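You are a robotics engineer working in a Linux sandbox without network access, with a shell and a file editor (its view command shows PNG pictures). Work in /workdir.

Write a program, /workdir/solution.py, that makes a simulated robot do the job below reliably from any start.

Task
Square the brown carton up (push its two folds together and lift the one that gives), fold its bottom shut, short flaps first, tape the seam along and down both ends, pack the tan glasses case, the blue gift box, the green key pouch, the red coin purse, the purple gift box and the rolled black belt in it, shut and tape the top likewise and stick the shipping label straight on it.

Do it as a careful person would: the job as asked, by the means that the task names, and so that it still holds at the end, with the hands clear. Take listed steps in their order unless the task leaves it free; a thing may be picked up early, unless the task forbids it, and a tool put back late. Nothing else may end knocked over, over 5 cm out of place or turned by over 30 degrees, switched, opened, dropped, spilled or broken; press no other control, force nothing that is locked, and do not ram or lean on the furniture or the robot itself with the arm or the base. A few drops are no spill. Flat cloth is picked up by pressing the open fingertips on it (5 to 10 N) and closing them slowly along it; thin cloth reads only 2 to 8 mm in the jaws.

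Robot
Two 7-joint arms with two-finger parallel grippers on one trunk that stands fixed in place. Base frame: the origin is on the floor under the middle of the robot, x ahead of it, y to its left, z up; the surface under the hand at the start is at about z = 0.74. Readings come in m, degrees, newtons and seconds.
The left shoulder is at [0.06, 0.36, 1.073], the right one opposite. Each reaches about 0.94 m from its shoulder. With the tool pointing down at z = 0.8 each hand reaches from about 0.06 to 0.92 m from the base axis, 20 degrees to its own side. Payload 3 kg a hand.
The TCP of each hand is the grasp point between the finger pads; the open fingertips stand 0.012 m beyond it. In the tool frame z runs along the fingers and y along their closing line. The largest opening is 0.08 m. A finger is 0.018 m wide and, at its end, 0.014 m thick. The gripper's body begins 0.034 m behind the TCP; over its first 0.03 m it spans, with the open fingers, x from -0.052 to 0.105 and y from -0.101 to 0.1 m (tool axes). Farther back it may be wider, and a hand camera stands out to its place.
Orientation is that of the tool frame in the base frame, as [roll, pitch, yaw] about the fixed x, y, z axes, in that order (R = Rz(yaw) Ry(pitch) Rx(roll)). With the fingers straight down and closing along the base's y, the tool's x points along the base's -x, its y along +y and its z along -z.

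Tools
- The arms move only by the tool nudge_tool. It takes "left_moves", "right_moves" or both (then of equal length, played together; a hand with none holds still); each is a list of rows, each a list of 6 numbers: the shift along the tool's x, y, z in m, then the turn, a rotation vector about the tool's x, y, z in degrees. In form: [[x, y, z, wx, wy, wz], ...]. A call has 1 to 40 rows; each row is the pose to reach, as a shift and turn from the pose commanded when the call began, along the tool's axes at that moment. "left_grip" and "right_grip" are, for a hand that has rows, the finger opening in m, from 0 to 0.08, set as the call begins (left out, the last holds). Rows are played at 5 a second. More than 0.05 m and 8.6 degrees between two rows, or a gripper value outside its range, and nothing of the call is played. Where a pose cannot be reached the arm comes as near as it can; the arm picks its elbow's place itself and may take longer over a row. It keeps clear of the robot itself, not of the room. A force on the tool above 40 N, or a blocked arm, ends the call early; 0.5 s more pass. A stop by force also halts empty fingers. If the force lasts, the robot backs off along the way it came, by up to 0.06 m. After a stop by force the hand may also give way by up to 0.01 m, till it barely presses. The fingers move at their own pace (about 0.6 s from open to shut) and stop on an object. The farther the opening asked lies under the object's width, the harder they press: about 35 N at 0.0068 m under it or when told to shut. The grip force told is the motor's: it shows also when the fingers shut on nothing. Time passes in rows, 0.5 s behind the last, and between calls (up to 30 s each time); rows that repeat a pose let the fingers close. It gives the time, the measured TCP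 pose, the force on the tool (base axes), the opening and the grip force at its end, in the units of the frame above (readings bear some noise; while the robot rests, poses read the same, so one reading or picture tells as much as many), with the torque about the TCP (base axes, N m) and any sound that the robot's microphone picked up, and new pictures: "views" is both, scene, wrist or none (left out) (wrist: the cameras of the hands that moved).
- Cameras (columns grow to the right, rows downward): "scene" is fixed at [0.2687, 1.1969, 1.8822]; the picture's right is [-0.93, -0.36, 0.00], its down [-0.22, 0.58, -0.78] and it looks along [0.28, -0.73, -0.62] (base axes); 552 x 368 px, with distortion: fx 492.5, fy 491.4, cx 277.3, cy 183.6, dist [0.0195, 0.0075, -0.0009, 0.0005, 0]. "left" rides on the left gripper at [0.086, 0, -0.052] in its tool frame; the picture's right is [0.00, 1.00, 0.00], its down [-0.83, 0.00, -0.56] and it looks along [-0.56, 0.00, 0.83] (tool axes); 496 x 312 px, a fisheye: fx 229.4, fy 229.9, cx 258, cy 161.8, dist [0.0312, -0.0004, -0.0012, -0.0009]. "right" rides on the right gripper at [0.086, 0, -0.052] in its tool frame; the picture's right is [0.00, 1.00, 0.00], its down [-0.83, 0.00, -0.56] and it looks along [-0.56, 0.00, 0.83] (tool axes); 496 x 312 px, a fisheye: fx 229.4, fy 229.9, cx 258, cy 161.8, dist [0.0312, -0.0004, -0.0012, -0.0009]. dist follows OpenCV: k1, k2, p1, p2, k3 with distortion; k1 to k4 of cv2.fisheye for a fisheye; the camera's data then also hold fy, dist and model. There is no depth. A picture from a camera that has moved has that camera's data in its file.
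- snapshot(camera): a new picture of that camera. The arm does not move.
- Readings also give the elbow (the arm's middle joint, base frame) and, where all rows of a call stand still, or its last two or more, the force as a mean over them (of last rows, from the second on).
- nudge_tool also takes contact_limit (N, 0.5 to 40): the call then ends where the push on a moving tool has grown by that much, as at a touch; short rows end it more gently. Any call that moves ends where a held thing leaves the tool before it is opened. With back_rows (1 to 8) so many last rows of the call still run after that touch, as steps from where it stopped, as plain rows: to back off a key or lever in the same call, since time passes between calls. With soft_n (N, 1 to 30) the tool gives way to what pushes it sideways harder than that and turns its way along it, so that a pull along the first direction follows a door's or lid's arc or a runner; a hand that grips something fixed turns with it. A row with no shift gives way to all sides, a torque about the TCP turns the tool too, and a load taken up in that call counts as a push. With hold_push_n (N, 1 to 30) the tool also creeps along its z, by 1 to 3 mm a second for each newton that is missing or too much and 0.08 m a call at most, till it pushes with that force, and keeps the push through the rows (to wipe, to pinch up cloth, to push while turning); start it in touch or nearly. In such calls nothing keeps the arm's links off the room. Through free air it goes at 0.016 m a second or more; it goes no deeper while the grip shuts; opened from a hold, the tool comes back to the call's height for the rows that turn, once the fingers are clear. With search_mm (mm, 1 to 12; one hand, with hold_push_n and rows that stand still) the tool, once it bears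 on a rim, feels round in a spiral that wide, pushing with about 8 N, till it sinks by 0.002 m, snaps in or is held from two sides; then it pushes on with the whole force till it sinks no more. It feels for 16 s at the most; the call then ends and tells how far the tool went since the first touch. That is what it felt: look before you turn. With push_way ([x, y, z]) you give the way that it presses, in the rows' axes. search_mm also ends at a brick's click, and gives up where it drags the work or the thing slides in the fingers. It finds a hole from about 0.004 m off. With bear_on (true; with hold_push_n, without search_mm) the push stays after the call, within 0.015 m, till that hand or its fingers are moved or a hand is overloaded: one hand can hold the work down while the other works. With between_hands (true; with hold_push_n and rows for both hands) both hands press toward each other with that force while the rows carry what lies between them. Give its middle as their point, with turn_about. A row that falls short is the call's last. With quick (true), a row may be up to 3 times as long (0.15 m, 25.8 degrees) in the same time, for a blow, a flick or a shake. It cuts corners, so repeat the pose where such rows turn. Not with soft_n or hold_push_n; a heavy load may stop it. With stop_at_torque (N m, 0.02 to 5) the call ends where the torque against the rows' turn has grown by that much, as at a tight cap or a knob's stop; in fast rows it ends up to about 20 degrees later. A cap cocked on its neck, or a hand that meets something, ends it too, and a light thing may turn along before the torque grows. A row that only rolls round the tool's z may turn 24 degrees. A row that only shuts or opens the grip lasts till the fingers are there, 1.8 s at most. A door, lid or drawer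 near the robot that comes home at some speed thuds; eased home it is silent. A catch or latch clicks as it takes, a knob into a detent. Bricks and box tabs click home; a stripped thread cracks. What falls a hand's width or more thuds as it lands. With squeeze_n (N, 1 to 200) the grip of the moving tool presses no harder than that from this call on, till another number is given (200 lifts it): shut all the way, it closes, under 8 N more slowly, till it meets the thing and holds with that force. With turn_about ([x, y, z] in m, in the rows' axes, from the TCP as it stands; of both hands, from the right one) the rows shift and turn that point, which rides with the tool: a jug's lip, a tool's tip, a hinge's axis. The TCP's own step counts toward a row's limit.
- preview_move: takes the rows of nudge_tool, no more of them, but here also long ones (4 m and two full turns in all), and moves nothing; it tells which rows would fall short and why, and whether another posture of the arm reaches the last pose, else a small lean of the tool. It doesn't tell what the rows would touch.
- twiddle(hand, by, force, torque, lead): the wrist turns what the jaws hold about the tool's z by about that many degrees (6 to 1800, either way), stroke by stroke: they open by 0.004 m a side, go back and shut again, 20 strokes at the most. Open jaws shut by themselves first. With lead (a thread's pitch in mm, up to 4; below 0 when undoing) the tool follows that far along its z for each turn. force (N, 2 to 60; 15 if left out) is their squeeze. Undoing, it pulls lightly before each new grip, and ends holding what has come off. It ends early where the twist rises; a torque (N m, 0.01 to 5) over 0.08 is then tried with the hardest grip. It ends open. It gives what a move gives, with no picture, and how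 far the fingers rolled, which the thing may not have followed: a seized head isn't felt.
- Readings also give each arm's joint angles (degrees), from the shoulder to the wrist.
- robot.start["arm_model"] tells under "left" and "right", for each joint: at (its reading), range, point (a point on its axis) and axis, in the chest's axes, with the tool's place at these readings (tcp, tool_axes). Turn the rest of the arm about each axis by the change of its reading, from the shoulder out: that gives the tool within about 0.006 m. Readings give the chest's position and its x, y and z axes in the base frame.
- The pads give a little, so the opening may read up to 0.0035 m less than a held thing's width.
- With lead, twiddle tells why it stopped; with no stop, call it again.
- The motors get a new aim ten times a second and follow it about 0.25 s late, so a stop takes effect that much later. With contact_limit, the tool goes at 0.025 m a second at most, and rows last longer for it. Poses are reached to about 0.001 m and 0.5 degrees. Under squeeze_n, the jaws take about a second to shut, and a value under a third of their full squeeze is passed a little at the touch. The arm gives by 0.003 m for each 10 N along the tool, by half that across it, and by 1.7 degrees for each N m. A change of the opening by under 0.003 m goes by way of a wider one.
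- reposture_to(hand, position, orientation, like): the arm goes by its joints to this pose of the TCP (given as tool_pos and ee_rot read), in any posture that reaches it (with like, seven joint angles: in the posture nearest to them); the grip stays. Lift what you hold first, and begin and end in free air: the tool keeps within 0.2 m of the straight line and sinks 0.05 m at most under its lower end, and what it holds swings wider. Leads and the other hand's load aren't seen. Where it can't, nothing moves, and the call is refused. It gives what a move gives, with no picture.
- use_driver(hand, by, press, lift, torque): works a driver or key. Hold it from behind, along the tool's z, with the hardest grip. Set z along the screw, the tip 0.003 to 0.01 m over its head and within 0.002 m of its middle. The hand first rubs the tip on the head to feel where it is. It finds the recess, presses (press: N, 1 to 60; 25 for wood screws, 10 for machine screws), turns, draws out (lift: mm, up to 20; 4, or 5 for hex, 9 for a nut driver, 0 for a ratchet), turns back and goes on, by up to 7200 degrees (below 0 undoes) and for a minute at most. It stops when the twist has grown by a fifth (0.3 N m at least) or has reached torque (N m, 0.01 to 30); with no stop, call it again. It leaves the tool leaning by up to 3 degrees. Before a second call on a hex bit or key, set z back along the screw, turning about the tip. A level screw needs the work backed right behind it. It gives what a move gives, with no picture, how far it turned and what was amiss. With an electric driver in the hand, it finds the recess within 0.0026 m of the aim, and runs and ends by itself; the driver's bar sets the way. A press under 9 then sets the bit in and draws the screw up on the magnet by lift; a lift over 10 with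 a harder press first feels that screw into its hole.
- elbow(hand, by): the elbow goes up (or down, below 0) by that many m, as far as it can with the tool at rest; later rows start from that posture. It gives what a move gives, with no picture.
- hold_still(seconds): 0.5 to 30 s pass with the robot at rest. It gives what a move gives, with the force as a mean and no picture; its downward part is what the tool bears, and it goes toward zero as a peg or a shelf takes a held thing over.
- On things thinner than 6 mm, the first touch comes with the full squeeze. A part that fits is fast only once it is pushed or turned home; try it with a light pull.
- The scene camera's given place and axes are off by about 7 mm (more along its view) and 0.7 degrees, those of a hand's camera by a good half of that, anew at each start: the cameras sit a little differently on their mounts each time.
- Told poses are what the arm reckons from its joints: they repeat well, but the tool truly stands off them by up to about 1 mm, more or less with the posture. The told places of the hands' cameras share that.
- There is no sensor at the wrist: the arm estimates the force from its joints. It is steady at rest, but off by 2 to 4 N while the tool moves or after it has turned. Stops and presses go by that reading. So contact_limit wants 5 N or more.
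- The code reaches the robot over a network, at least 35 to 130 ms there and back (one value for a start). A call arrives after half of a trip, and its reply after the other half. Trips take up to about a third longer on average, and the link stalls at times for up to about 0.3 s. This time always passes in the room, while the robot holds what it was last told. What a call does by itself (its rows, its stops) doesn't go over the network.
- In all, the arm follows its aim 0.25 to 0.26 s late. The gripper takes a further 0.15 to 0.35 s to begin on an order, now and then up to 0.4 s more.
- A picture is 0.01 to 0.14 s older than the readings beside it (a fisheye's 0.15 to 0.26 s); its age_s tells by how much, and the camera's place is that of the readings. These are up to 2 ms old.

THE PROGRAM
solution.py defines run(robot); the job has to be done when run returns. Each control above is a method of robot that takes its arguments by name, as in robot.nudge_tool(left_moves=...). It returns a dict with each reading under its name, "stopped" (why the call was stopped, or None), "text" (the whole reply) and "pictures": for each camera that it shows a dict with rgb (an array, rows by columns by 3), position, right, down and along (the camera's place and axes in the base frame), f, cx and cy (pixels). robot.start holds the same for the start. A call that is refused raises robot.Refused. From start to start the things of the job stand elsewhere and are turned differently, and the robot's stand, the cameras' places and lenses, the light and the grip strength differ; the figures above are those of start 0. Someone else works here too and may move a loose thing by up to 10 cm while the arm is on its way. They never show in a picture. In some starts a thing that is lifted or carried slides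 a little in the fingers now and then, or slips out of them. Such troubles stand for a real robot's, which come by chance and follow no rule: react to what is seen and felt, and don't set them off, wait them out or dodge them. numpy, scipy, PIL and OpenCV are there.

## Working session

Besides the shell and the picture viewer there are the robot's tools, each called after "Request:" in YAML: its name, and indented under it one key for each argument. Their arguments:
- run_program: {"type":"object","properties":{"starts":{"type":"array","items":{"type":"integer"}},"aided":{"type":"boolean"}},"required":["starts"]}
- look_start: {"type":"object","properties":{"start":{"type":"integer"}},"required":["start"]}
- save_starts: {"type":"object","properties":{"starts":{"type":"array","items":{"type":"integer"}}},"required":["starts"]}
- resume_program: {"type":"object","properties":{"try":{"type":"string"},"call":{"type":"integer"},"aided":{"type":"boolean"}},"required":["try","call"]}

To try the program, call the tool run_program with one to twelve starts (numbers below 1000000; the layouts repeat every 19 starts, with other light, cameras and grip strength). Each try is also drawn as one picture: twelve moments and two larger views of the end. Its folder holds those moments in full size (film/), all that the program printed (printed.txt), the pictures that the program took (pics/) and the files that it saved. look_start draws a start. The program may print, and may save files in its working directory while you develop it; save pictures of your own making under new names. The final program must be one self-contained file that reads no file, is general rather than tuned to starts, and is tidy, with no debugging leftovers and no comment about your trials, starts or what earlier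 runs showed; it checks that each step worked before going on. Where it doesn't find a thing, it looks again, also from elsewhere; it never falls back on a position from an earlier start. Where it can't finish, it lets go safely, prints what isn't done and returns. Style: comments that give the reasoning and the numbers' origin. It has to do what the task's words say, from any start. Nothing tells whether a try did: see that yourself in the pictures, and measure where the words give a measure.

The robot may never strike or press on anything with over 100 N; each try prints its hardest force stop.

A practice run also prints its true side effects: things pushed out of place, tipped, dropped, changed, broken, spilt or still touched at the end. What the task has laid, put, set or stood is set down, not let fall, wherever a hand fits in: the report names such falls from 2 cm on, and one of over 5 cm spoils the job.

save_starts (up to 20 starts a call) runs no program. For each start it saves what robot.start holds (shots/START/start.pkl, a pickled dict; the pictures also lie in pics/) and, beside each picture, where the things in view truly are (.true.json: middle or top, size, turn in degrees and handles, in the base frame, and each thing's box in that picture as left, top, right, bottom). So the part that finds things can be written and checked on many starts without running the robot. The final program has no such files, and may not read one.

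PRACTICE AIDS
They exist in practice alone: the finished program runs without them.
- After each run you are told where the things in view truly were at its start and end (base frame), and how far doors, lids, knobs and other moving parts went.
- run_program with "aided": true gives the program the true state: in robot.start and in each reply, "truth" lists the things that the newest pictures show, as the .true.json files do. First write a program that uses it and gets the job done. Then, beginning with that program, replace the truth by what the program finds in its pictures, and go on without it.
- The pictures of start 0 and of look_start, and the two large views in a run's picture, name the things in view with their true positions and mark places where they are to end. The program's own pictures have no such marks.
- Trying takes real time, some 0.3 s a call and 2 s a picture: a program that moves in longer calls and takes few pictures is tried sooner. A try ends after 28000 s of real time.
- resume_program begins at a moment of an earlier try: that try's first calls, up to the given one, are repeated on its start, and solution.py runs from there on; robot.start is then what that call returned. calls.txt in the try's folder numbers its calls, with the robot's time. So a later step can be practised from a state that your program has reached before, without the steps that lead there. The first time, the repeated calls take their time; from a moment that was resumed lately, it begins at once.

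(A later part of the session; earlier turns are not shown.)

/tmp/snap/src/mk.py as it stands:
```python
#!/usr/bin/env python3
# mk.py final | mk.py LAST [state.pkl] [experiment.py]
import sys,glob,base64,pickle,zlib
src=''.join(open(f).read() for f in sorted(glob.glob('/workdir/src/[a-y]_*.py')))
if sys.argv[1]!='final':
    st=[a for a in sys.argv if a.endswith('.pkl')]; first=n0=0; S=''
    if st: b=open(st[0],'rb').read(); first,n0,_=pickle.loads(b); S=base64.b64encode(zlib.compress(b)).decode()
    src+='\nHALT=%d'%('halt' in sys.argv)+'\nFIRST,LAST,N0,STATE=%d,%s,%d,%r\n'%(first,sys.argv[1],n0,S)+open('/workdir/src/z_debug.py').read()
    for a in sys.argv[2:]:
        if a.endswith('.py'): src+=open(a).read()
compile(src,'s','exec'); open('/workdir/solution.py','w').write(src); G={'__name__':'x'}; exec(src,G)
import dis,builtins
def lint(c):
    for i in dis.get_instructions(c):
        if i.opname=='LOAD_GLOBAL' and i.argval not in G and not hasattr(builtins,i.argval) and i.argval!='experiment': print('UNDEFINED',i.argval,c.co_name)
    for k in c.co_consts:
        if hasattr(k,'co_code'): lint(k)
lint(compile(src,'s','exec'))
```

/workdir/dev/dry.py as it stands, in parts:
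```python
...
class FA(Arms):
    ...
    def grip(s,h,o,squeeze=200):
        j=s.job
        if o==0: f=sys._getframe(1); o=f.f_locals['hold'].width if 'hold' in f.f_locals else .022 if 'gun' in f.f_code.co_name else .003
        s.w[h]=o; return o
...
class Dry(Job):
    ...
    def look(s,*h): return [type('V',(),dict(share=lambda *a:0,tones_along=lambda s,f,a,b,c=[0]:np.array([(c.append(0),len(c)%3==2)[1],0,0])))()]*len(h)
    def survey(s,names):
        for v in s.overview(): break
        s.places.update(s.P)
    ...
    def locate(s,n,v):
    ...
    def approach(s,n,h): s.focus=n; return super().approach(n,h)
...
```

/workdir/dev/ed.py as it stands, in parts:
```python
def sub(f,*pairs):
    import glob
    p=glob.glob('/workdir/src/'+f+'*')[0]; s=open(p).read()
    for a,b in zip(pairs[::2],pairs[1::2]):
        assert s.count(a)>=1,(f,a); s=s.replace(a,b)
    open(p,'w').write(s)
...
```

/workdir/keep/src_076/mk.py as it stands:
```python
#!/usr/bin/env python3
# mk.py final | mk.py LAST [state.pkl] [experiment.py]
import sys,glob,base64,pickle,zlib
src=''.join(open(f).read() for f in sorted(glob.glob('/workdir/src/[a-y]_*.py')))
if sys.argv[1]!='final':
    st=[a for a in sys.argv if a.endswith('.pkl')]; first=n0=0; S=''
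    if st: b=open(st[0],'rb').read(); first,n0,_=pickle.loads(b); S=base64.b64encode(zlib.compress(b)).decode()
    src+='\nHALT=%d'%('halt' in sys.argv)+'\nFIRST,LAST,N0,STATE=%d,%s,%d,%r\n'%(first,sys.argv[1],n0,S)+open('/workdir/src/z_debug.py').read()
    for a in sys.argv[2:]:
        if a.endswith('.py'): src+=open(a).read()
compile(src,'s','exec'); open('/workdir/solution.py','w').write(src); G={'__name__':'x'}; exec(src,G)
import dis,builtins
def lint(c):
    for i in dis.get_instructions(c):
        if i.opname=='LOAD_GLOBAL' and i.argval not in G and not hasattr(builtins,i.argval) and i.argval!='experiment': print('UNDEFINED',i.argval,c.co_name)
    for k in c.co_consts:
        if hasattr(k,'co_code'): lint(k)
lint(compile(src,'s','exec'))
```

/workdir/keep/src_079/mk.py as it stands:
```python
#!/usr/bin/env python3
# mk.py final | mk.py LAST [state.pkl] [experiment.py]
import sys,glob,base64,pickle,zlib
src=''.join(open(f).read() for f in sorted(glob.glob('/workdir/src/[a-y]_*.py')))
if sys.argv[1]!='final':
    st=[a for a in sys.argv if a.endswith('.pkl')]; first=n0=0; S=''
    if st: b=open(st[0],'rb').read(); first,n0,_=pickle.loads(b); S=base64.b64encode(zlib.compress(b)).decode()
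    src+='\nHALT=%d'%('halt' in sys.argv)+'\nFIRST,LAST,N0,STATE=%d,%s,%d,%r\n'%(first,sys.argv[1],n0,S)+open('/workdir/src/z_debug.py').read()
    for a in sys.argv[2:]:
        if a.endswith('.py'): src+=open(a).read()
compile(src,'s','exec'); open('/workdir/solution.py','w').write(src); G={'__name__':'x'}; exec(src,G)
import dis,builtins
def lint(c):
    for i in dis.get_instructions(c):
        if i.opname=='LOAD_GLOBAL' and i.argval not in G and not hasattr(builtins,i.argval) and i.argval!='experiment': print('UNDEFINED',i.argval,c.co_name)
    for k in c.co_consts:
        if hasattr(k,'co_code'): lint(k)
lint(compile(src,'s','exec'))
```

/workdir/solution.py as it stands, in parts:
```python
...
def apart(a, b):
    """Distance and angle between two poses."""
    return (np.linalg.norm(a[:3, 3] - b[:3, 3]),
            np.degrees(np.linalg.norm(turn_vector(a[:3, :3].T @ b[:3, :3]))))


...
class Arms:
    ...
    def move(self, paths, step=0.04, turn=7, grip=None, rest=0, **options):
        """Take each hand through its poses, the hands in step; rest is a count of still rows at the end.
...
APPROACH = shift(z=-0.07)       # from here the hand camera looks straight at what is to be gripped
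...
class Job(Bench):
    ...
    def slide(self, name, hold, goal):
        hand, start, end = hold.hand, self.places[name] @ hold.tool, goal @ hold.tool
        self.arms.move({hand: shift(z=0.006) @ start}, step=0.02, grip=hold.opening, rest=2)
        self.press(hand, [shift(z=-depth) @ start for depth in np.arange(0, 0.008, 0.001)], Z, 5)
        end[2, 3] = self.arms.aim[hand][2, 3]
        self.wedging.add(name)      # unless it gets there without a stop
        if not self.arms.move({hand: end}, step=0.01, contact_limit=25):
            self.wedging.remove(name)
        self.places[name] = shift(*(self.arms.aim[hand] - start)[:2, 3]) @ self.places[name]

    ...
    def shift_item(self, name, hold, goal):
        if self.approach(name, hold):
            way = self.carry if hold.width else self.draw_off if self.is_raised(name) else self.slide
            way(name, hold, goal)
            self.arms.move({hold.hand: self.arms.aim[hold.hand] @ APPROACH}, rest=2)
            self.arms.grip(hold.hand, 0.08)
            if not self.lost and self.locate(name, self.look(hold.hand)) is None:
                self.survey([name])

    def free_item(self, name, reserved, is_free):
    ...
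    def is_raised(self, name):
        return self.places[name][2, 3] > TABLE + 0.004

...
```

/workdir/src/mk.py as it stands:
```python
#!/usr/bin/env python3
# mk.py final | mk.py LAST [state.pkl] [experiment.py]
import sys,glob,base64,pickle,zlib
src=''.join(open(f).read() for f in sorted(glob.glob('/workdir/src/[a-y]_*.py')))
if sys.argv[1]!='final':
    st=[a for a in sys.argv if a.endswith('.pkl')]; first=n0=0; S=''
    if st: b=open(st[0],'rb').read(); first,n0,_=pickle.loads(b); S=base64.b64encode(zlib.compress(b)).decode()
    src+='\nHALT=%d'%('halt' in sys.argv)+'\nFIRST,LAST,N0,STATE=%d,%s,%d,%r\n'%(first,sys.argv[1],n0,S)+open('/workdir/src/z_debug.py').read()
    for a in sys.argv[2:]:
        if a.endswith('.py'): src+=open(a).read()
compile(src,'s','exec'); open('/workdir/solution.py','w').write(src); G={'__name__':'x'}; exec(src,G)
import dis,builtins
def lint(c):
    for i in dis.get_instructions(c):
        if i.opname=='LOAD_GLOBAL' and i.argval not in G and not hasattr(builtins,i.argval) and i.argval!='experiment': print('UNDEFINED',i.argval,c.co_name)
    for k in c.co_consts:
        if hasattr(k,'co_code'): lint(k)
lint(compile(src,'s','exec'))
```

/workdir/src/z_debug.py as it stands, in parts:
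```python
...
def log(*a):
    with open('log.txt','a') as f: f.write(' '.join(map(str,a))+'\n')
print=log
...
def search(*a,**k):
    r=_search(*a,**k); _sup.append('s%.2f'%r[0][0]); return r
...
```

```bash
cd /workdir && for spec in "0 969 -168" "2 961 -574" "2 918 476" "17 946 644" "17 943 -462" "16 857 604" "2 940 496"; do set -- $spec; echo "== $spec"; grep -A16 "slide $2 $3" runs/081_start$1/log.txt | grep -vE 'snap' | cut -c1-130 | awk 'NR>1 && /^SHIFT/{exit} {print}'; done
```

```text
== 0 969 -168
SHIFT red coin purse right slide 969 -168 740
 c23 t73 |R 561 -381 1080 F2,2,5 w80 
 c24 t80 |R 836 -203 804 F5,4,11 w80 
LOC red (934 -174 43.9) err(4 -2 1) off 4 f1.00
 c26 t82 |R 880 -157 779 F5,4,12 w80 
 c27 t82 |R 880 -157 779 F4,3,12 w80 
 c28 t84 |R 880 -157 774 F4,4,12 w80 
 c29 t85 |R 880 -157 773 F5,3,14 w80 
 c30 t86 |R 881 -157 773 F6,3,15 w80 
 c31 t88 |R 880 -157 773 F4,3,17 w80 
 c32 t90 |R 916 -150 773 F1,0,5 w80 
 c33 t91 |R 872 -196 801 F1,-1,0 w80 
 c34 t92 |R 873 -196 801 F2,0,0 w80 
LOC red (934 -174 43.8) err(4 -2 1) off 36 f0.08 s0.93 f0.93
AT 0.893
== 2 961 -574
SHIFT purple gift box right slide 961 -574 740
 c89 t214 |R 560 -380 1079 F4,3,-3 w80 
 c90 t220 |R 831 -546 808 F7,7,-3 w80 
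LOC purple (922 -563 -29.0) err(1 -0 -0) off 1 f0.99
 c92 t222 |R 890 -522 785 F6,7,-4 w80 
 c93 t223 |R 890 -522 785 F6,7,-4 w80 
 c94 t225 |R 890 -522 780 F6,8,-3 w80 
 c95 t226 |R 891 -522 779 F7,7,-1 w80 
 c96 t227 |R 891 -522 779 F8,7,0 w80 
 c97 t228 |R 891 -522 778 F6,6,2 w80 
 c98 t231 |R 930 -533 779 F-3,0,5 w80 
 c99 t232 |R 870 -556 804 F0,0,-2 w80 
 c100 t233 |R 870 -556 804 F0,0,-2 w80 
LOC purple (929 -565 -29.0) err(1 -1 0) off 34 f0.40 s0.98 f0.99
AT 0.893
== 2 918 476
SHIFT red coin purse left slide 918 476 740
 c52 t128 |L 560 382 1081 F-5,-6,7 w80 
 c53 t134 |L 887 501 827 F-8,-14,16 w80 
LOC red (970 506 8.2) err(-1 -1 0) off 1 f1.00
 c55 t136 |L 937 501 784 F-8,-14,16 w4 
 c56 t137 |L 937 501 784 F-8,-14,16 w4 
 c57 t139 |L 937 502 779 F-8,-16,18 w4 
 c58 t140 |L 938 502 779 F-8,-15,20 w4 
 c59 t141 |L 938 502 779 F-9,-15,21 w4 
 c60 t144 |L 885 471 777 F0,0,-2 w4 
 c61 t146 |L 835 471 825 F0,0,-1 w4 
 c62 t147 |L 835 471 825 F0,0,-1 w80 
LOC red (951 492 10.1) err(-1 -2 0) off 39 f0.22 s0.92 f1.00
== 17 946 644
SHIFT rolled black belt left slide 946 644 740
 c109 t243 |L 560 380 1081 F-3,7,3 w80 
 c110 t248 |L 807 598 810 F-2,3,2 w80 
LOC rolled (903 633 -129.0) err(3 1 -0) off 3 f0.94
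 c112 t250 |L 846 645 781 F-1,2,3 w80 
 c113 t251 |L 847 644 781 F-1,2,3 w80 
 c114 t252 |L 847 644 775 F0,2,3 w80 
 c115 t254 |L 847 644 775 F0,1,5 w80 
 c116 t255 |L 847 644 775 F-1,1,6 w80 
 c117 t256 |L 847 644 775 F-1,1,8 w80 
 c118 t257 |L 847 644 774 F-1,1,9 w80 
 c119 t259 |L 890 656 776 F1,0,0 w80 
 c120 t261 |L 852 609 808 F0,0,0 w80 
 c121 t261 |L 852 609 808 F0,0,0 w80 
LOC rolled (895 628 -129.0) err(3 1 -0) off 54 f0.00 s0.99 f0.96
AT 0.876
== 17 943 -462
SHIFT purple gift box right slide 943 -462 740
 c52 t128 |R 560 -381 1080 F-3,-1,-2 w80 
 c53 t134 |R 886 -460 807 F0,0,-1 w80 
LOC purple (973 -466 -83.7) err(1 0 -1) off 0 f0.91
 c55 t136 |R 944 -427 788 F1,0,-1 w80 
 c56 t137 |R 944 -428 787 F1,0,-1 w80 
 c57 t139 |R 944 -427 782 F2,0,1 w80 
 c58 t140 |R 944 -428 782 F0,0,3 w80 
 c59 t141 |R 944 -428 782 F0,0,3 w80 
 c60 t142 |R 945 -428 782 F2,-1,4 w80 
 c61 t143 |R 945 -428 782 F1,-2,6 w80 
 c62 t145 |R 916 -424 782 F3,-1,6 w80 
 c63 t146 |R 857 -454 802 F0,1,0 w80 
 c64 t147 |R 856 -455 803 F0,1,0 w80 
LOC purple (929 -469 -84.1) err(0 0 -0) off 15 f1.00
== 16 857 604
SHIFT rolled black belt left slide 857 604 740
 c49 t127 |L 560 380 1080 F-3,4,0 w80 
 c50 t128 reposture_to |L 560 380 1080 F-4,4,0 w80 
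 c51 t135 |L 872 589 837 F-7,7,3 w80 
LOC rolled (937 604 -148.8) err(-0 1 0) off 0 f1.00
 c53 t137 |L 922 589 796 F-7,8,2 w5 
 c54 t138 |L 922 590 796 F-7,8,2 w5 
 c55 t140 |L 922 590 790 F-7,8,4 w5 
 c56 t141 |L 922 590 790 F-8,7,6 w5 
 c57 t142 |L 922 590 790 F-9,6,8 w5 
 c58 t146 |L 842 590 788 F1,0,0 w5 
 c59 t147 |L 791 589 836 F0,1,-2 w5 
 c60 t149 |L 791 589 836 F0,1,-2 w80 
LOC rolled (935 608 -148.8) err(0 1 0) off 78 f0.00 s0.92 f1.00
== 2 940 496
SHIFT red coin purse left slide 940 496 740
 c24 t67 |L 560 379 1080 F0,8,-11 w80 
 c25 t68 reposture_to |L 560 380 1080 F1,8,-9 w80 
 c26 t75 |L 776 476 826 F-3,0,0 w80 
LOC red (830 478 -172.3) err(-1 -1 -0) off 0 f1.00
 c28 t77 |L 828 478 785 F-4,-1,0 w4 
 c29 t78 |L 828 478 785 F-4,-1,0 w4 
 c30 t79 |L 828 478 779 F-4,0,1 w4 
 c31 t80 |L 828 478 779 F-4,0,2 w4 
 c32 t82 |L 828 478 779 F-4,-1,3 w4 
 c33 t83 |L 828 478 778 F-4,0,4 w4 
 c34 t84 |L 828 478 778 F-5,-1,6 w4 
 c35 t89 |L 938 497 778 F-1,0,5 w4 
 c36 t90 |L 888 497 823 F0,0,-1 w4 
 c37 t92 |L 888 496 824 F0,0,0 w80 
LOC red (899 488 8.9) err(-1 -2 -0) off 220 f0.31 s0.93 f1.00
OUT red coin purse 0.929
```

```bash
cd /workdir && python3 - <<'E'
import glob,re,numpy as np
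rows=[]
for f in sorted(glob.glob('runs/0[5-7]*_start*/log.txt')):
    L=[l for l in open(f) if l.startswith(('SHIFT','LOC','TROUBLE','STEP'))]
    for i,l in enumerate(L):
        m=re.match(r'SHIFT (.*) (left|right) slide (-?\d+) (-?\d+)',l)
        if m and i+2<len(L) and L[i+1].startswith('LOC') and L[i+2].startswith('LOC'):
            p=[np.array(list(map(float,re.search(r'\((-?\d+) (-?\d+)',x).groups()))) for x in L[i+1:i+3]]
            g=np.array([float(m[3]),float(m[4])])
            rows.append((np.linalg.norm(p[1]-g),np.linalg.norm(p[0]-g),np.linalg.norm(p[0]-p[1]),m[1],f.split('/')[1]))
rows.sort(reverse=True); print(len(rows))
for r in rows[:16]: print('miss %.0f of %.0f moved %.0f'%r[:3],*r[3:])
E
```

```text
104
miss 372 of 61 moved 362 red coin purse 071_start206
miss 19 of 22 moved 3 green key pouch 060_start133
miss 7 of 109 moved 102 rolled black belt 077_start305
miss 6 of 110 moved 104 rolled black belt 068_start210
miss 6 of 51 moved 45 red coin purse 064_start153
miss 6 of 121 moved 127 red coin purse 075_start321
miss 5 of 81 moved 86 purple gift box 062_start178
miss 5 of 121 moved 126 red coin purse 066_start169
miss 5 of 118 moved 113 tan glasses case 077_start304
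miss 5 of 60 moved 66 red coin purse 075_start316
miss 5 of 121 moved 126 red coin purse 078_start321
miss 5 of 121 moved 126 red coin purse 077_start321
miss 4 of 67 moved 63 rolled black belt 073_start304
miss 4 of 16 moved 11 blue gift box 064_start169
miss 4 of 150 moved 154 purple gift box 062_start175
miss 4 of 62 moved 66 rolled black belt 075_start327
```

```bash
cd /workdir && cat dev/ed.py && python3 - <<'E'
exec(open('dev/ed.py').read())
sub('h_','''        self.wedging.add(name)      # unless it gets there without a stop
        if not self.arms.move({hand: end}, step=0.01, contact_limit=25):
            self.wedging.remove(name)
''','''        self.arms.move({hand: end}, step=0.01, contact_limit=25)
''','''        if self.approach(name, hold):
            way = self.carry if hold.width else self.draw_off if self.is_raised(name) else self.slide
            way(name, hold, goal)
            self.arms.move({hold.hand: self.arms.aim[hold.hand] @ APPROACH}, rest=2)
            self.arms.grip(hold.hand, 0.08)
            if not self.lost and self.locate(name, self.look(hold.hand)) is None:
                self.survey([name])
''','''        if not self.approach(name, hold):
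            return
        if not hold.width:
            self.wedging.add(name)      # unless it is seen to have come along
        way = self.carry if hold.width else self.draw_off if self.is_raised(name) else self.slide
        way(name, hold, goal)
        self.arms.move({hold.hand: self.arms.aim[hold.hand] @ APPROACH}, rest=2)
        self.arms.grip(hold.hand, 0.08)
        if not self.lost and self.locate(name, self.look(hold.hand)) is None:
            self.survey([name])
        if not hold.width and apart(self.places[name], goal)[0] < 0.015:
            self.wedging.remove(name)
''')
E
src/mk.py final && awk 'length>120' solution.py; time OMP_NUM_THREADS=1 python3 dev/dry.py "range(19)" 2>&1 | cut -c1-200 | tail -30
```

```text
def sub(f,*pairs):
    import glob
    p=glob.glob('/workdir/src/'+f+'*')[0]; s=open(p).read()
    for a,b in zip(pairs[::2],pairs[1::2]):
        assert s.count(a)>=1,(f,a); s=s.replace(a,b)
    open(p,'w').write(s)
def cut(f,a,b,new):
    import glob
    p=glob.glob('/workdir/src/'+f+'*')[0]; s=open(p).read()
    i=s.index(a); j=s.index(b,i+1) if b else len(s)
    open(p,'w').write(s[:i]+new+s[j:])
0 st-0.00 t40 sh5 1:l shipping@slide128 1, 2:l arm-carton@square_up224 -8 
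1 st-0.00 t31 sh5 2:l arm-carton@square_up224 -5, 17:l arm-carton@pick87 -3 
2 st-0.00 t17 sh2 2:l arm-carton@square_up224 -8 
3 st-0.00 t29 sh3 2:l arm-carton@square_up224 -9 
4 st0.16 t33 sh3 2:l arm-carton@square_up224 -4 
5 st0.07 t17 sh2 2:l arm-carton@square_up224 -4 
6 st-0.00 t40 sh3 2:l arm-carton@square_up224 -8, 14:r j7@pack594 5 
7 st0.12 t22 sh2 2:l arm-carton@square_up224 -5 
8 st0.04 t26 sh3 2:l arm-carton@square_up224 -5 
9 st0.01 t27 sh4 2:l arm-carton@square_up224 -5 
10 st-0.00 t17 sh2 2:l arm-carton@square_up224 -9, 17:l shipping@pick95 0 
11 st0.03 t20 sh3 2:l arm-carton@square_up224 -5 
12 st0.03 t24 sh3 2:l arm-carton@square_up224 -5 
13 st0.01 t20 sh3 2:l arm-carton@square_up224 -6 
14 st0.04 t21 sh3 2:l arm-carton@square_up224 -4 
15 st-0.00 t15 sh2 2:l arm-carton@square_up224 -7 
16 st-0.00 t13 sh1 2:l arm-carton@square_up224 -6 
17 st0.05 t17 sh2 2:l arm-carton@square_up224 -5 
18 st-0.00 t12 sh1 2:l arm-carton@square_up224 -7 
real	3m43.213s
user	7m20.836s
sys	0m0.262s
```

```bash
cd /workdir && src/mk.py final && cp solution.py keep/final_082.py && cp -r src keep/src_082 && grep -nE 'pickle|open\(|log\(' solution.py; wc -l solution.py
```

```text
315:        log = np.log(self.rgb + 8)
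2278 solution.py
```

Request:
run_program:
  starts: [343,344,345,347,348,350,351,352,353,354,355,356]
  aided: false

```text
start 343: the program ran to its end; ended at 1360 s after 530 calls; force stops 0; side effects: none; picture: runs/082_start343/film.png
truly, at the start (base frame, m): brown carton middle [0.731, 0.088, 0.742], turned -88.0 degrees; tan glasses case middle [0.614, 0.364, 0.756], turned -32.0 degrees; brown carton inside top [0.686, 0.086, 0.828], turned -88.0 degrees; blue gift box middle [0.786, -0.384, 0.751], turned 0.0 degrees; green key pouch middle [0.627, -0.434, 0.751], turned 93.0 degrees; red coin purse middle [0.825, 0.293, 0.752], turned -173.0 degrees; purple gift box middle [0.922, -0.465, 0.754], turned -127.0 degrees; rolled black belt middle [0.628, 0.246, 0.755], turned -6.0 degrees; shipping label middle [0.79, 0.422, 0.815], turned -105.0 degrees; brown carton back bottom flap middle [0.643, -0.085, 0.752], turned to 0.0 degrees (shut 90.0, open 0.0); brown carton right bottom flap middle [0.649, -0.12, 0.745], turned to -0.0 degrees (shut 90.0, open 0.0); brown carton left bottom flap middle [0.64, 0.12, 0.749], turned to 0.0 degrees (shut 90.0, open 0.0); brown carton back wall middle [0.737, -0.082, 0.752], turned to 178.0 degrees (shut 90.0, open 0.0); red tape gun middle [0.731, -0.266, 0.769], turned -4.0 degrees; brown carton front bottom flap middle [0.637, 0.084, 0.742], turned to 0.0 degrees (shut 90.0, open 0.0); brown carton left wall middle [0.73, 0.123, 0.749], turned to 2.0 degrees (shut 90.0, open 0.0)
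truly, at the end (base frame, m): brown carton middle [0.632, -0.089, 0.792], turned 168.0 degrees; shipping label middle [0.639, -0.048, 0.845], turned -101.0 degrees; red tape gun middle [0.728, -0.262, 0.769], turned -4.0 degrees; label feeder middle [0.815, 0.415, 0.777], turned -105.0 degrees; brown carton front top flap middle [0.64, -0.047, 0.843], turned to 90.2 degrees (shut 90.0, open 0.0); brown carton back top flap middle [0.654, 0.039, 0.843], turned to 90.1 degrees (shut 90.0, open 0.0); brown carton back wall middle [0.663, 0.082, 0.792], turned to 91.7 degrees (shut 90.0, open 0.0); brown carton right top flap middle [0.57, 0.014, 0.839], turned to 89.9 degrees (shut 90.0, open 0.0)
truly, parts that move: brown carton back bottom flap turns from 90 (shut) to 0 (open) degrees: 0 at the start, 0 to 90.3 on the way, 90 at the end; brown carton right bottom flap turns from 90 (shut) to 0 (open) degrees: -0 at the start, -0 to 149.2 on the way, 89.7 at the end; brown carton left bottom flap turns from 90 (shut) to 0 (open) degrees: 0 at the start, 0 to 149.5 on the way, 89.7 at the end; brown carton back wall turns from 90 (shut) to 0 (open) degrees: 178 at the start, 48 to 178 on the way, 91.7 at the end; brown carton front bottom flap turns from 90 (shut) to 0 (open) degrees: 0 at the start, 0 to 90.3 on the way, 90 at the end; brown carton left wall turns from 90 (shut) to 0 (open) degrees: 2 at the start, 2 to 132 on the way, 88.3 at the end; brown carton left top flap turns from 90 (shut) to 0 (open) degrees: 0 at the start, -68.8 to 142.7 on the way, 89.9 at the end; brown carton back top flap turns from 90 (shut) to 0 (open) degrees: 0 at the start, -67.6 to 90.3 on the way, 90.1 at the end
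Trying to make room round the carton: the hand felt nothing where it was to press.
Trying to make room round the carton: the carton did not slide along.
Done.

start 344: the program ran to its end; ended at 1216 s after 446 calls; force stops 0; side effects: none; picture: runs/082_start344/film.png
truly, at the start (base frame, m): brown carton middle [0.738, 0.035, 0.742], turned -90.0 degrees; tan glasses case middle [0.737, 0.368, 0.756], turned 106.0 degrees; brown carton inside top [0.693, 0.035, 0.828], turned -90.0 degrees; blue gift box middle [0.707, -0.547, 0.751], turned -17.0 degrees; green key pouch middle [0.595, -0.501, 0.751], turned 97.0 degrees; red coin purse middle [0.735, 0.24, 0.752], turned -167.0 degrees; purple gift box middle [0.88, -0.517, 0.754], turned 151.0 degrees; rolled black belt middle [0.64, 0.277, 0.755], turned 103.0 degrees; shipping label middle [0.848, 0.3, 0.815], turned -90.0 degrees; brown carton right bottom flap middle [0.648, -0.17, 0.745], turned to -0.0 degrees (shut 90.0, open 0.0); brown carton back bottom flap middle [0.644, -0.135, 0.752], turned to 0.0 degrees (shut 90.0, open 0.0); label feeder middle [0.874, 0.3, 0.777], turned -90.0 degrees; brown carton left bottom flap middle [0.648, 0.07, 0.749], turned to 0.0 degrees (shut 90.0, open 0.0); brown carton left wall middle [0.738, 0.07, 0.749], turned to 2.0 degrees (shut 90.0, open 0.0); brown carton front bottom flap middle [0.644, 0.035, 0.742], turned to 0.0 degrees (shut 90.0, open 0.0); brown carton back wall middle [0.738, -0.135, 0.752], turned to 178.0 degrees (shut 90.0, open 0.0)
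truly, at the end (base frame, m): brown carton middle [0.636, -0.091, 0.792], turned 169.0 degrees; shipping label middle [0.643, -0.049, 0.845], turned -101.0 degrees; red tape gun middle [0.748, -0.345, 0.769], turned 1.0 degrees; brown carton front top flap middle [0.644, -0.049, 0.843], turned to 90.2 degrees (shut 90.0, open 0.0); brown carton back top flap middle [0.656, 0.038, 0.843], turned to 90.0 degrees (shut 90.0, open 0.0); brown carton back wall middle [0.665, 0.08, 0.792], turned to 91.8 degrees (shut 90.0, open 0.0); brown carton right top flap middle [0.573, 0.011, 0.839], turned to 89.9 degrees (shut 90.0, open 0.0); label feeder middle [0.874, 0.3, 0.777], turned -90.0 degrees
truly, parts that move: brown carton right bottom flap turns from 90 (shut) to 0 (open) degrees: -0 at the start, -0 to 148.3 on the way, 89.7 at the end; brown carton back bottom flap turns from 90 (shut) to 0 (open) degrees: 0 at the start, 0 to 90 on the way, 90 at the end; brown carton left bottom flap turns from 90 (shut) to 0 (open) degrees: 0 at the start, 0 to 150.1 on the way, 89.7 at the end; brown carton left wall turns from 90 (shut) to 0 (open) degrees: 2 at the start, 2 to 132.2 on the way, 88.2 at the end; brown carton front bottom flap turns from 90 (shut) to 0 (open) degrees: 0 at the start, 0 to 90.3 on the way, 90 at the end; brown carton back wall turns from 90 (shut) to 0 (open) degrees: 178 at the start, 47.8 to 178 on the way, 91.8 at the end; brown carton back top flap turns from 90 (shut) to 0 (open) degrees: 0 at the start, -67.3 to 90.2 on the way, 90 at the end; brown carton front top flap turns from 90 (shut) to 0 (open) degrees: 0 at the start, -68.3 to 90.3 on the way, 90.2 at the end
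Done.

start 345: the program ran to its end; ended at 1356 s after 509 calls; force stops 0; side effects: none; picture: runs/082_start345/film.png
truly, at the start (base frame, m): brown carton middle [0.738, 0.035, 0.742], turned -90.0 degrees; tan glasses case middle [0.579, 0.37, 0.756], turned 104.0 degrees; brown carton inside top [0.693, 0.035, 0.828], turned -90.0 degrees; blue gift box middle [0.787, -0.57, 0.751], turned 24.0 degrees; green key pouch middle [0.662, -0.498, 0.751], turned -73.0 degrees; red coin purse middle [0.751, 0.237, 0.752], turned -62.0 degrees; purple gift box middle [0.914, -0.513, 0.754], turned -142.0 degrees; rolled black belt middle [0.689, 0.413, 0.755], turned 122.0 degrees; shipping label middle [0.848, 0.3, 0.815], turned -90.0 degrees; brown carton left bottom flap middle [0.648, 0.07, 0.749], turned to 0.0 degrees (shut 90.0, open 0.0); brown carton back bottom flap middle [0.644, -0.135, 0.752], turned to 0.0 degrees (shut 90.0, open 0.0); brown carton front bottom flap middle [0.644, 0.035, 0.742], turned to 0.0 degrees (shut 90.0, open 0.0); brown carton left wall middle [0.738, 0.07, 0.749], turned to 2.0 degrees (shut 90.0, open 0.0); brown carton back wall middle [0.738, -0.135, 0.752], turned to 178.0 degrees (shut 90.0, open 0.0); red tape gun middle [0.752, -0.35, 0.769], turned 0.0 degrees; brown carton left top flap middle [0.828, 0.07, 0.749], turned to 0.0 degrees (shut 90.0, open 0.0)
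truly, at the end (base frame, m): brown carton middle [0.635, -0.089, 0.792], turned 168.0 degrees; shipping label middle [0.641, -0.046, 0.845], turned -102.0 degrees; red tape gun middle [0.748, -0.345, 0.769], turned 1.0 degrees; brown carton front top flap middle [0.644, -0.047, 0.843], turned to 90.2 degrees (shut 90.0, open 0.0); brown carton back top flap middle [0.656, 0.04, 0.843], turned to 90.1 degrees (shut 90.0, open 0.0); brown carton back wall middle [0.665, 0.082, 0.792], turned to 91.8 degrees (shut 90.0, open 0.0); brown carton right top flap middle [0.573, 0.013, 0.839], turned to 89.9 degrees (shut 90.0, open 0.0); label feeder middle [0.874, 0.3, 0.777], turned -90.0 degrees
truly, parts that move: brown carton left bottom flap turns from 90 (shut) to 0 (open) degrees: 0 at the start, 0 to 150 on the way, 89.7 at the end; brown carton back bottom flap turns from 90 (shut) to 0 (open) degrees: 0 at the start, 0 to 90.2 on the way, 90 at the end; brown carton front bottom flap turns from 90 (shut) to 0 (open) degrees: 0 at the start, 0 to 90.3 on the way, 90 at the end; brown carton left wall turns from 90 (shut) to 0 (open) degrees: 2 at the start, 2 to 131.8 on the way, 88.2 at the end; brown carton back wall turns from 90 (shut) to 0 (open) degrees: 178 at the start, 48.2 to 178 on the way, 91.8 at the end; brown carton left top flap turns from 90 (shut) to 0 (open) degrees: 0 at the start, -68.5 to 142.8 on the way, 89.9 at the end; brown carton back top flap turns from 90 (shut) to 0 (open) degrees: 0 at the start, -67.8 to 90.3 on the way, 90.1 at the end; brown carton right bottom flap turns from 90 (shut) to 0 (open) degrees: -0 at the start, -0 to 150 on the way, 89.7 at the end
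Trying to make room round the carton: the hand felt nothing where it was to press.
Done.

start 347: the program ran to its end; ended at 1314 s after 482 calls; force stops 0; side effects: none; picture: runs/082_start347/film.png
truly, at the start (base frame, m): brown carton middle [0.743, 0.198, 0.742], turned -98.0 degrees; tan glasses case middle [0.701, 0.576, 0.756], turned 5.0 degrees; brown carton inside top [0.699, 0.204, 0.828], turned -98.0 degrees; blue gift box middle [0.823, -0.374, 0.751], turned -111.0 degrees; green key pouch middle [0.696, -0.303, 0.751], turned -1.0 degrees; red coin purse middle [0.74, 0.378, 0.752], turned -2.0 degrees; purple gift box middle [0.921, -0.34, 0.754], turned -179.0 degrees; rolled black belt middle [0.63, 0.402, 0.755], turned -79.0 degrees; shipping label middle [0.868, 0.401, 0.815], turned -89.0 degrees; red tape gun middle [0.725, -0.173, 0.769], turned 5.0 degrees; brown carton back wall middle [0.72, 0.029, 0.752], turned to 178.0 degrees (shut 90.0, open 0.0); brown carton back bottom flap middle [0.627, 0.042, 0.752], turned to 0.0 degrees (shut 90.0, open 0.0); brown carton left bottom flap middle [0.659, 0.245, 0.749], turned to 0.0 degrees (shut 90.0, open 0.0); brown carton back top flap middle [0.813, 0.017, 0.752], turned to 0.0 degrees (shut 90.0, open 0.0); brown carton front bottom flap middle [0.65, 0.21, 0.742], turned to 0.0 degrees (shut 90.0, open 0.0); brown carton left wall middle [0.748, 0.232, 0.749], turned to 2.0 degrees (shut 90.0, open 0.0)
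truly, at the end (base frame, m): brown carton middle [0.623, -0.019, 0.792], turned 171.0 degrees; shipping label middle [0.868, 0.401, 0.815], turned -89.0 degrees; brown carton back top flap middle [0.639, 0.119, 0.869], turned to 53.2 degrees (shut 90.0, open 0.0); brown carton back wall middle [0.645, 0.154, 0.792], turned to 91.7 degrees (shut 90.0, open 0.0); brown carton right top flap middle [0.556, 0.081, 0.84], turned to 88.8 degrees (shut 90.0, open 0.0); brown carton right wall middle [0.513, 0.086, 0.792], turned to 88.3 degrees (shut 90.0, open 0.0); brown carton front top flap middle [0.628, 0.015, 0.869], turned to 53.0 degrees (shut 90.0, open 0.0); brown carton left top flap middle [0.711, 0.054, 0.84], turned to 88.8 degrees (shut 90.0, open 0.0)
truly, parts that move: brown carton back wall turns from 90 (shut) to 0 (open) degrees: 178 at the start, 47.6 to 178 on the way, 91.7 at the end; brown carton back bottom flap turns from 90 (shut) to 0 (open) degrees: 0 at the start, 0 to 90.3 on the way, 90 at the end; brown carton left bottom flap turns from 90 (shut) to 0 (open) degrees: 0 at the start, 0 to 149 on the way, 89.7 at the end; brown carton back top flap turns from 90 (shut) to 0 (open) degrees: 0 at the start, -67.7 to 90 on the way, 53.2 at the end; brown carton front bottom flap turns from 90 (shut) to 0 (open) degrees: 0 at the start, 0 to 90.3 on the way, 90 at the end; brown carton left wall turns from 90 (shut) to 0 (open) degrees: 2 at the start, 2 to 132.4 on the way, 88.2 at the end; brown carton front top flap turns from 90 (shut) to 0 (open) degrees: 0 at the start, -67.3 to 89.6 on the way, 53 at the end; brown carton right bottom flap turns from 90 (shut) to 0 (open) degrees: -0 at the start, -0 to 149.5 on the way, 89.7 at the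 end
Trying to tape the top: the load slipped out of the fingers.
Trying to tape the top: the load slipped out of the fingers.
Trying to tape the top: a hand could not reach its pose.
Trying to tape the top: a hand could not reach its pose.
Trying to tape the top: a hand could not reach its pose.
Trying to tape the top: a hand could not reach its pose.
Trying to tape the top: a hand could not reach its pose.
Trying to tape the top: a hand could not reach its pose.
Not done: tape the top; peel the label off its feeder; lay the label on the top; press the label on; take the hands away

start 348: the program ran to its end; ended at 1247 s after 468 calls; force stops 0; side effects: none; picture: runs/082_start348/film.png
truly, at the start (base frame, m): brown carton middle [0.686, 0.077, 0.742], turned -84.0 degrees; tan glasses case middle [0.776, 0.438, 0.756], turned -165.0 degrees; brown carton inside top [0.641, 0.072, 0.829], turned -84.0 degrees; blue gift box middle [0.78, -0.519, 0.751], turned -72.0 degrees; green key pouch middle [0.922, -0.529, 0.751], turned -146.0 degrees; red coin purse middle [0.74, 0.288, 0.752], turned 73.0 degrees; purple gift box middle [0.613, -0.515, 0.754], turned 82.0 degrees; rolled black belt middle [0.65, 0.301, 0.755], turned 53.0 degrees; shipping label middle [0.847, 0.284, 0.815], turned -89.0 degrees; brown carton back bottom flap middle [0.609, -0.102, 0.752], turned to 0.0 degrees (shut 90.0, open 0.0); brown carton back wall middle [0.702, -0.092, 0.752], turned to 178.0 degrees (shut 90.0, open 0.0); red tape gun middle [0.722, -0.28, 0.769], turned 15.0 degrees; brown carton front bottom flap middle [0.592, 0.067, 0.742], turned to 0.0 degrees (shut 90.0, open 0.0); brown carton back top flap middle [0.796, -0.083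, 0.752], turned to 0.0 degrees (shut 90.0, open 0.0); brown carton left bottom flap middle [0.593, 0.103, 0.749], turned to 0.0 degrees (shut 90.0, open 0.0); brown carton left wall middle [0.682, 0.112, 0.749], turned to 2.0 degrees (shut 90.0, open 0.0)
truly, at the end (base frame, m): brown carton middle [0.632, -0.088, 0.792], turned 168.0 degrees; shipping label middle [0.64, -0.047, 0.845], turned -101.0 degrees; red tape gun middle [0.717, -0.281, 0.769], turned 15.0 degrees; brown carton front top flap middle [0.641, -0.046, 0.843], turned to 90.2 degrees (shut 90.0, open 0.0); brown carton back top flap middle [0.654, 0.04, 0.843], turned to 90.0 degrees (shut 90.0, open 0.0); brown carton back wall middle [0.662, 0.083, 0.792], turned to 91.7 degrees (shut 90.0, open 0.0); brown carton right top flap middle [0.57, 0.014, 0.839], turned to 89.9 degrees (shut 90.0, open 0.0); label feeder middle [0.873, 0.284, 0.777], turned -89.0 degrees
truly, parts that move: brown carton back bottom flap turns from 90 (shut) to 0 (open) degrees: 0 at the start, 0 to 90.2 on the way, 90 at the end; brown carton back wall turns from 90 (shut) to 0 (open) degrees: 178 at the start, 48.1 to 178 on the way, 91.7 at the end; brown carton front bottom flap turns from 90 (shut) to 0 (open) degrees: 0 at the start, 0 to 90.3 on the way, 90 at the end; brown carton back top flap turns from 90 (shut) to 0 (open) degrees: 0 at the start, -67.4 to 90.3 on the way, 90 at the end; brown carton left bottom flap turns from 90 (shut) to 0 (open) degrees: 0 at the start, 0 to 149.6 on the way, 89.7 at the end; brown carton left wall turns from 90 (shut) to 0 (open) degrees: 2 at the start, 2 to 131.9 on the way, 88.3 at the end; brown carton left top flap turns from 90 (shut) to 0 (open) degrees: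 0 at the start, -68.7 to 142.7 on the way, 89.9 at the end; brown carton front top flap turns from 90 (shut) to 0 (open) degrees: 0 at the start, -67.1 to 90.3 on the way, 90.2 at the end
Done.

start 350: the program ran to its end; ended at 1318 s after 488 calls; force stops 0; side effects: none; picture: runs/082_start350/film.png
truly, at the start (base frame, m): brown carton middle [0.676, 0.218, 0.742], turned -91.0 degrees; tan glasses case middle [0.864, 0.568, 0.756], turned 180.0 degrees; brown carton inside top [0.632, 0.219, 0.828], turned -91.0 degrees; blue gift box middle [0.898, -0.347, 0.751], turned 151.0 degrees; green key pouch middle [0.652, -0.319, 0.751], turned -13.0 degrees; red coin purse middle [0.904, 0.237, 0.752], turned 41.0 degrees; purple gift box middle [0.755, -0.448, 0.754], turned 15.0 degrees; rolled black belt middle [0.666, 0.415, 0.755], turned 123.0 degrees; shipping label middle [0.787, 0.442, 0.815], turned -91.0 degrees; red tape gun middle [0.798, -0.173, 0.769], turned 5.0 degrees; brown carton left bottom flap middle [0.587, 0.255, 0.749], turned to 0.0 degrees (shut 90.0, open 0.0); brown carton right wall middle [0.673, 0.013, 0.745], turned to 2.0 degrees (shut 90.0, open 0.0); brown carton right bottom flap middle [0.583, 0.015, 0.745], turned to -0.0 degrees (shut 90.0, open 0.0); brown carton left wall middle [0.677, 0.254, 0.749], turned to 2.0 degrees (shut 90.0, open 0.0); brown carton front bottom flap middle [0.582, 0.22, 0.742], turned to 0.0 degrees (shut 90.0, open 0.0); brown carton back wall middle [0.673, 0.049, 0.752], turned to 178.0 degrees (shut 90.0, open 0.0)
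truly, at the end (base frame, m): brown carton middle [0.631, -0.049, 0.792], turned 170.0 degrees; shipping label middle [0.63, -0.004, 0.845], turned -101.0 degrees; brown carton back top flap middle [0.65, 0.081, 0.843], turned to 89.9 degrees (shut 90.0, open 0.0); brown carton back wall middle [0.658, 0.123, 0.792], turned to 91.7 degrees (shut 90.0, open 0.0); label feeder middle [0.813, 0.442, 0.777], turned -91.0 degrees; brown carton right top flap middle [0.568, 0.053, 0.839], turned to 89.9 degrees (shut 90.0, open 0.0); brown carton right wall middle [0.525, 0.059, 0.792], turned to 88.3 degrees (shut 90.0, open 0.0)
truly, parts that move: brown carton left bottom flap turns from 90 (shut) to 0 (open) degrees: 0 at the start, 0 to 148.4 on the way, 89.7 at the end; brown carton right wall turns from 90 (shut) to 0 (open) degrees: 2 at the start, 2 to 90 on the way, 88.3 at the end; brown carton right bottom flap turns from 90 (shut) to 0 (open) degrees: -0 at the start, -0 to 150 on the way, 89.7 at the end; brown carton left wall turns from 90 (shut) to 0 (open) degrees: 2 at the start, 2 to 131.4 on the way, 88.3 at the end; brown carton front bottom flap turns from 90 (shut) to 0 (open) degrees: 0 at the start, 0 to 90.3 on the way, 90 at the end; brown carton back wall turns from 90 (shut) to 0 (open) degrees: 178 at the start, 48.6 to 178 on the way, 91.7 at the end; brown carton back bottom flap turns from 90 (shut) to 0 (open) degrees: 0 at the start, 0 to 90.3 on the way, 90 at the end; brown carton back top flap turns from 90 (shut) to 0 (open) degrees: 0 at the start, -67.8 to 90.1 on the way, 89.9 at the end
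Trying to pack the tan glasses case: the hand felt nothing where it was to press.
Done.

start 351: the program ran to its end; ended at 959 s after 348 calls; force stops 0; side effects: none; picture: runs/082_start351/film.png
truly, at the start (base frame, m): brown carton middle [0.668, 0.137, 0.742], turned -95.0 degrees; tan glasses case middle [0.744, 0.478, 0.756], turned 60.0 degrees; brown carton inside top [0.624, 0.141, 0.828], turned -95.0 degrees; blue gift box middle [0.792, -0.396, 0.751], turned 83.0 degrees; green key pouch middle [0.67, -0.42, 0.751], turned -43.0 degrees; red coin purse middle [0.912, 0.235, 0.752], turned 1.0 degrees; purple gift box middle [0.931, -0.327, 0.754], turned -76.0 degrees; rolled black belt middle [0.623, 0.406, 0.755], turned -162.0 degrees; shipping label middle [0.853, 0.395, 0.815], turned -93.0 degrees; brown carton left bottom flap middle [0.582, 0.18, 0.749], turned to 0.0 degrees (shut 90.0, open 0.0); brown carton front bottom flap middle [0.575, 0.145, 0.742], turned to 0.0 degrees (shut 90.0, open 0.0); brown carton left wall middle [0.671, 0.172, 0.749], turned to 2.0 degrees (shut 90.0, open 0.0); brown carton back bottom flap middle [0.56, -0.024, 0.752], turned to 0.0 degrees (shut 90.0, open 0.0); brown carton back wall middle [0.654, -0.032, 0.752], turned to 178.0 degrees (shut 90.0, open 0.0); brown carton left top flap middle [0.761, 0.164, 0.749], turned to 0.0 degrees (shut 90.0, open 0.0); red tape gun middle [0.722, -0.231, 0.769], turned -4.0 degrees
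truly, at the end (base frame, m): brown carton middle [0.551, 0.014, 0.792], turned 87.0 degrees; tan glasses case middle [0.744, 0.478, 0.756], turned 60.0 degrees; blue gift box middle [0.641, 0.103, 0.758], turned -2.0 degrees; green key pouch middle [0.67, -0.42, 0.751], turned -43.0 degrees; red coin purse middle [1.007, 0.289, 0.752], turned 167.0 degrees; purple gift box middle [0.931, -0.327, 0.754], turned -76.0 degrees; rolled black belt middle [0.623, 0.406, 0.755], turned -162.0 degrees; shipping label middle [0.853, 0.395, 0.815], turned -93.0 degrees; brown carton right top flap middle [0.644, 0.158, 0.876], turned to -32.6 degrees (shut 90.0, open 0.0); brown carton left top flap middle [0.632, -0.132, 0.875], turned to -33.3 degrees (shut 90.0, open 0.0); brown carton right wall middle [0.644, 0.135, 0.792], turned to 87.8 degrees (shut 90.0, open 0.0); red tape gun middle [0.72, -0.229, 0.769], turned -4.0 degrees; brown carton left wall middle [0.632, -0.109, 0.792], turned to 87.8 degrees (shut 90.0, open 0.0); brown carton front top flap middle [0.528, 0.015, 0.88], turned to -32.2 degrees (shut 90.0, open 0.0); label feeder middle [0.879, 0.393, 0.777], turned -93.0 degrees; brown carton right bottom flap middle [0.643, 0.092, 0.746], turned to 89.9 degrees (shut 90.0, open 0.0)
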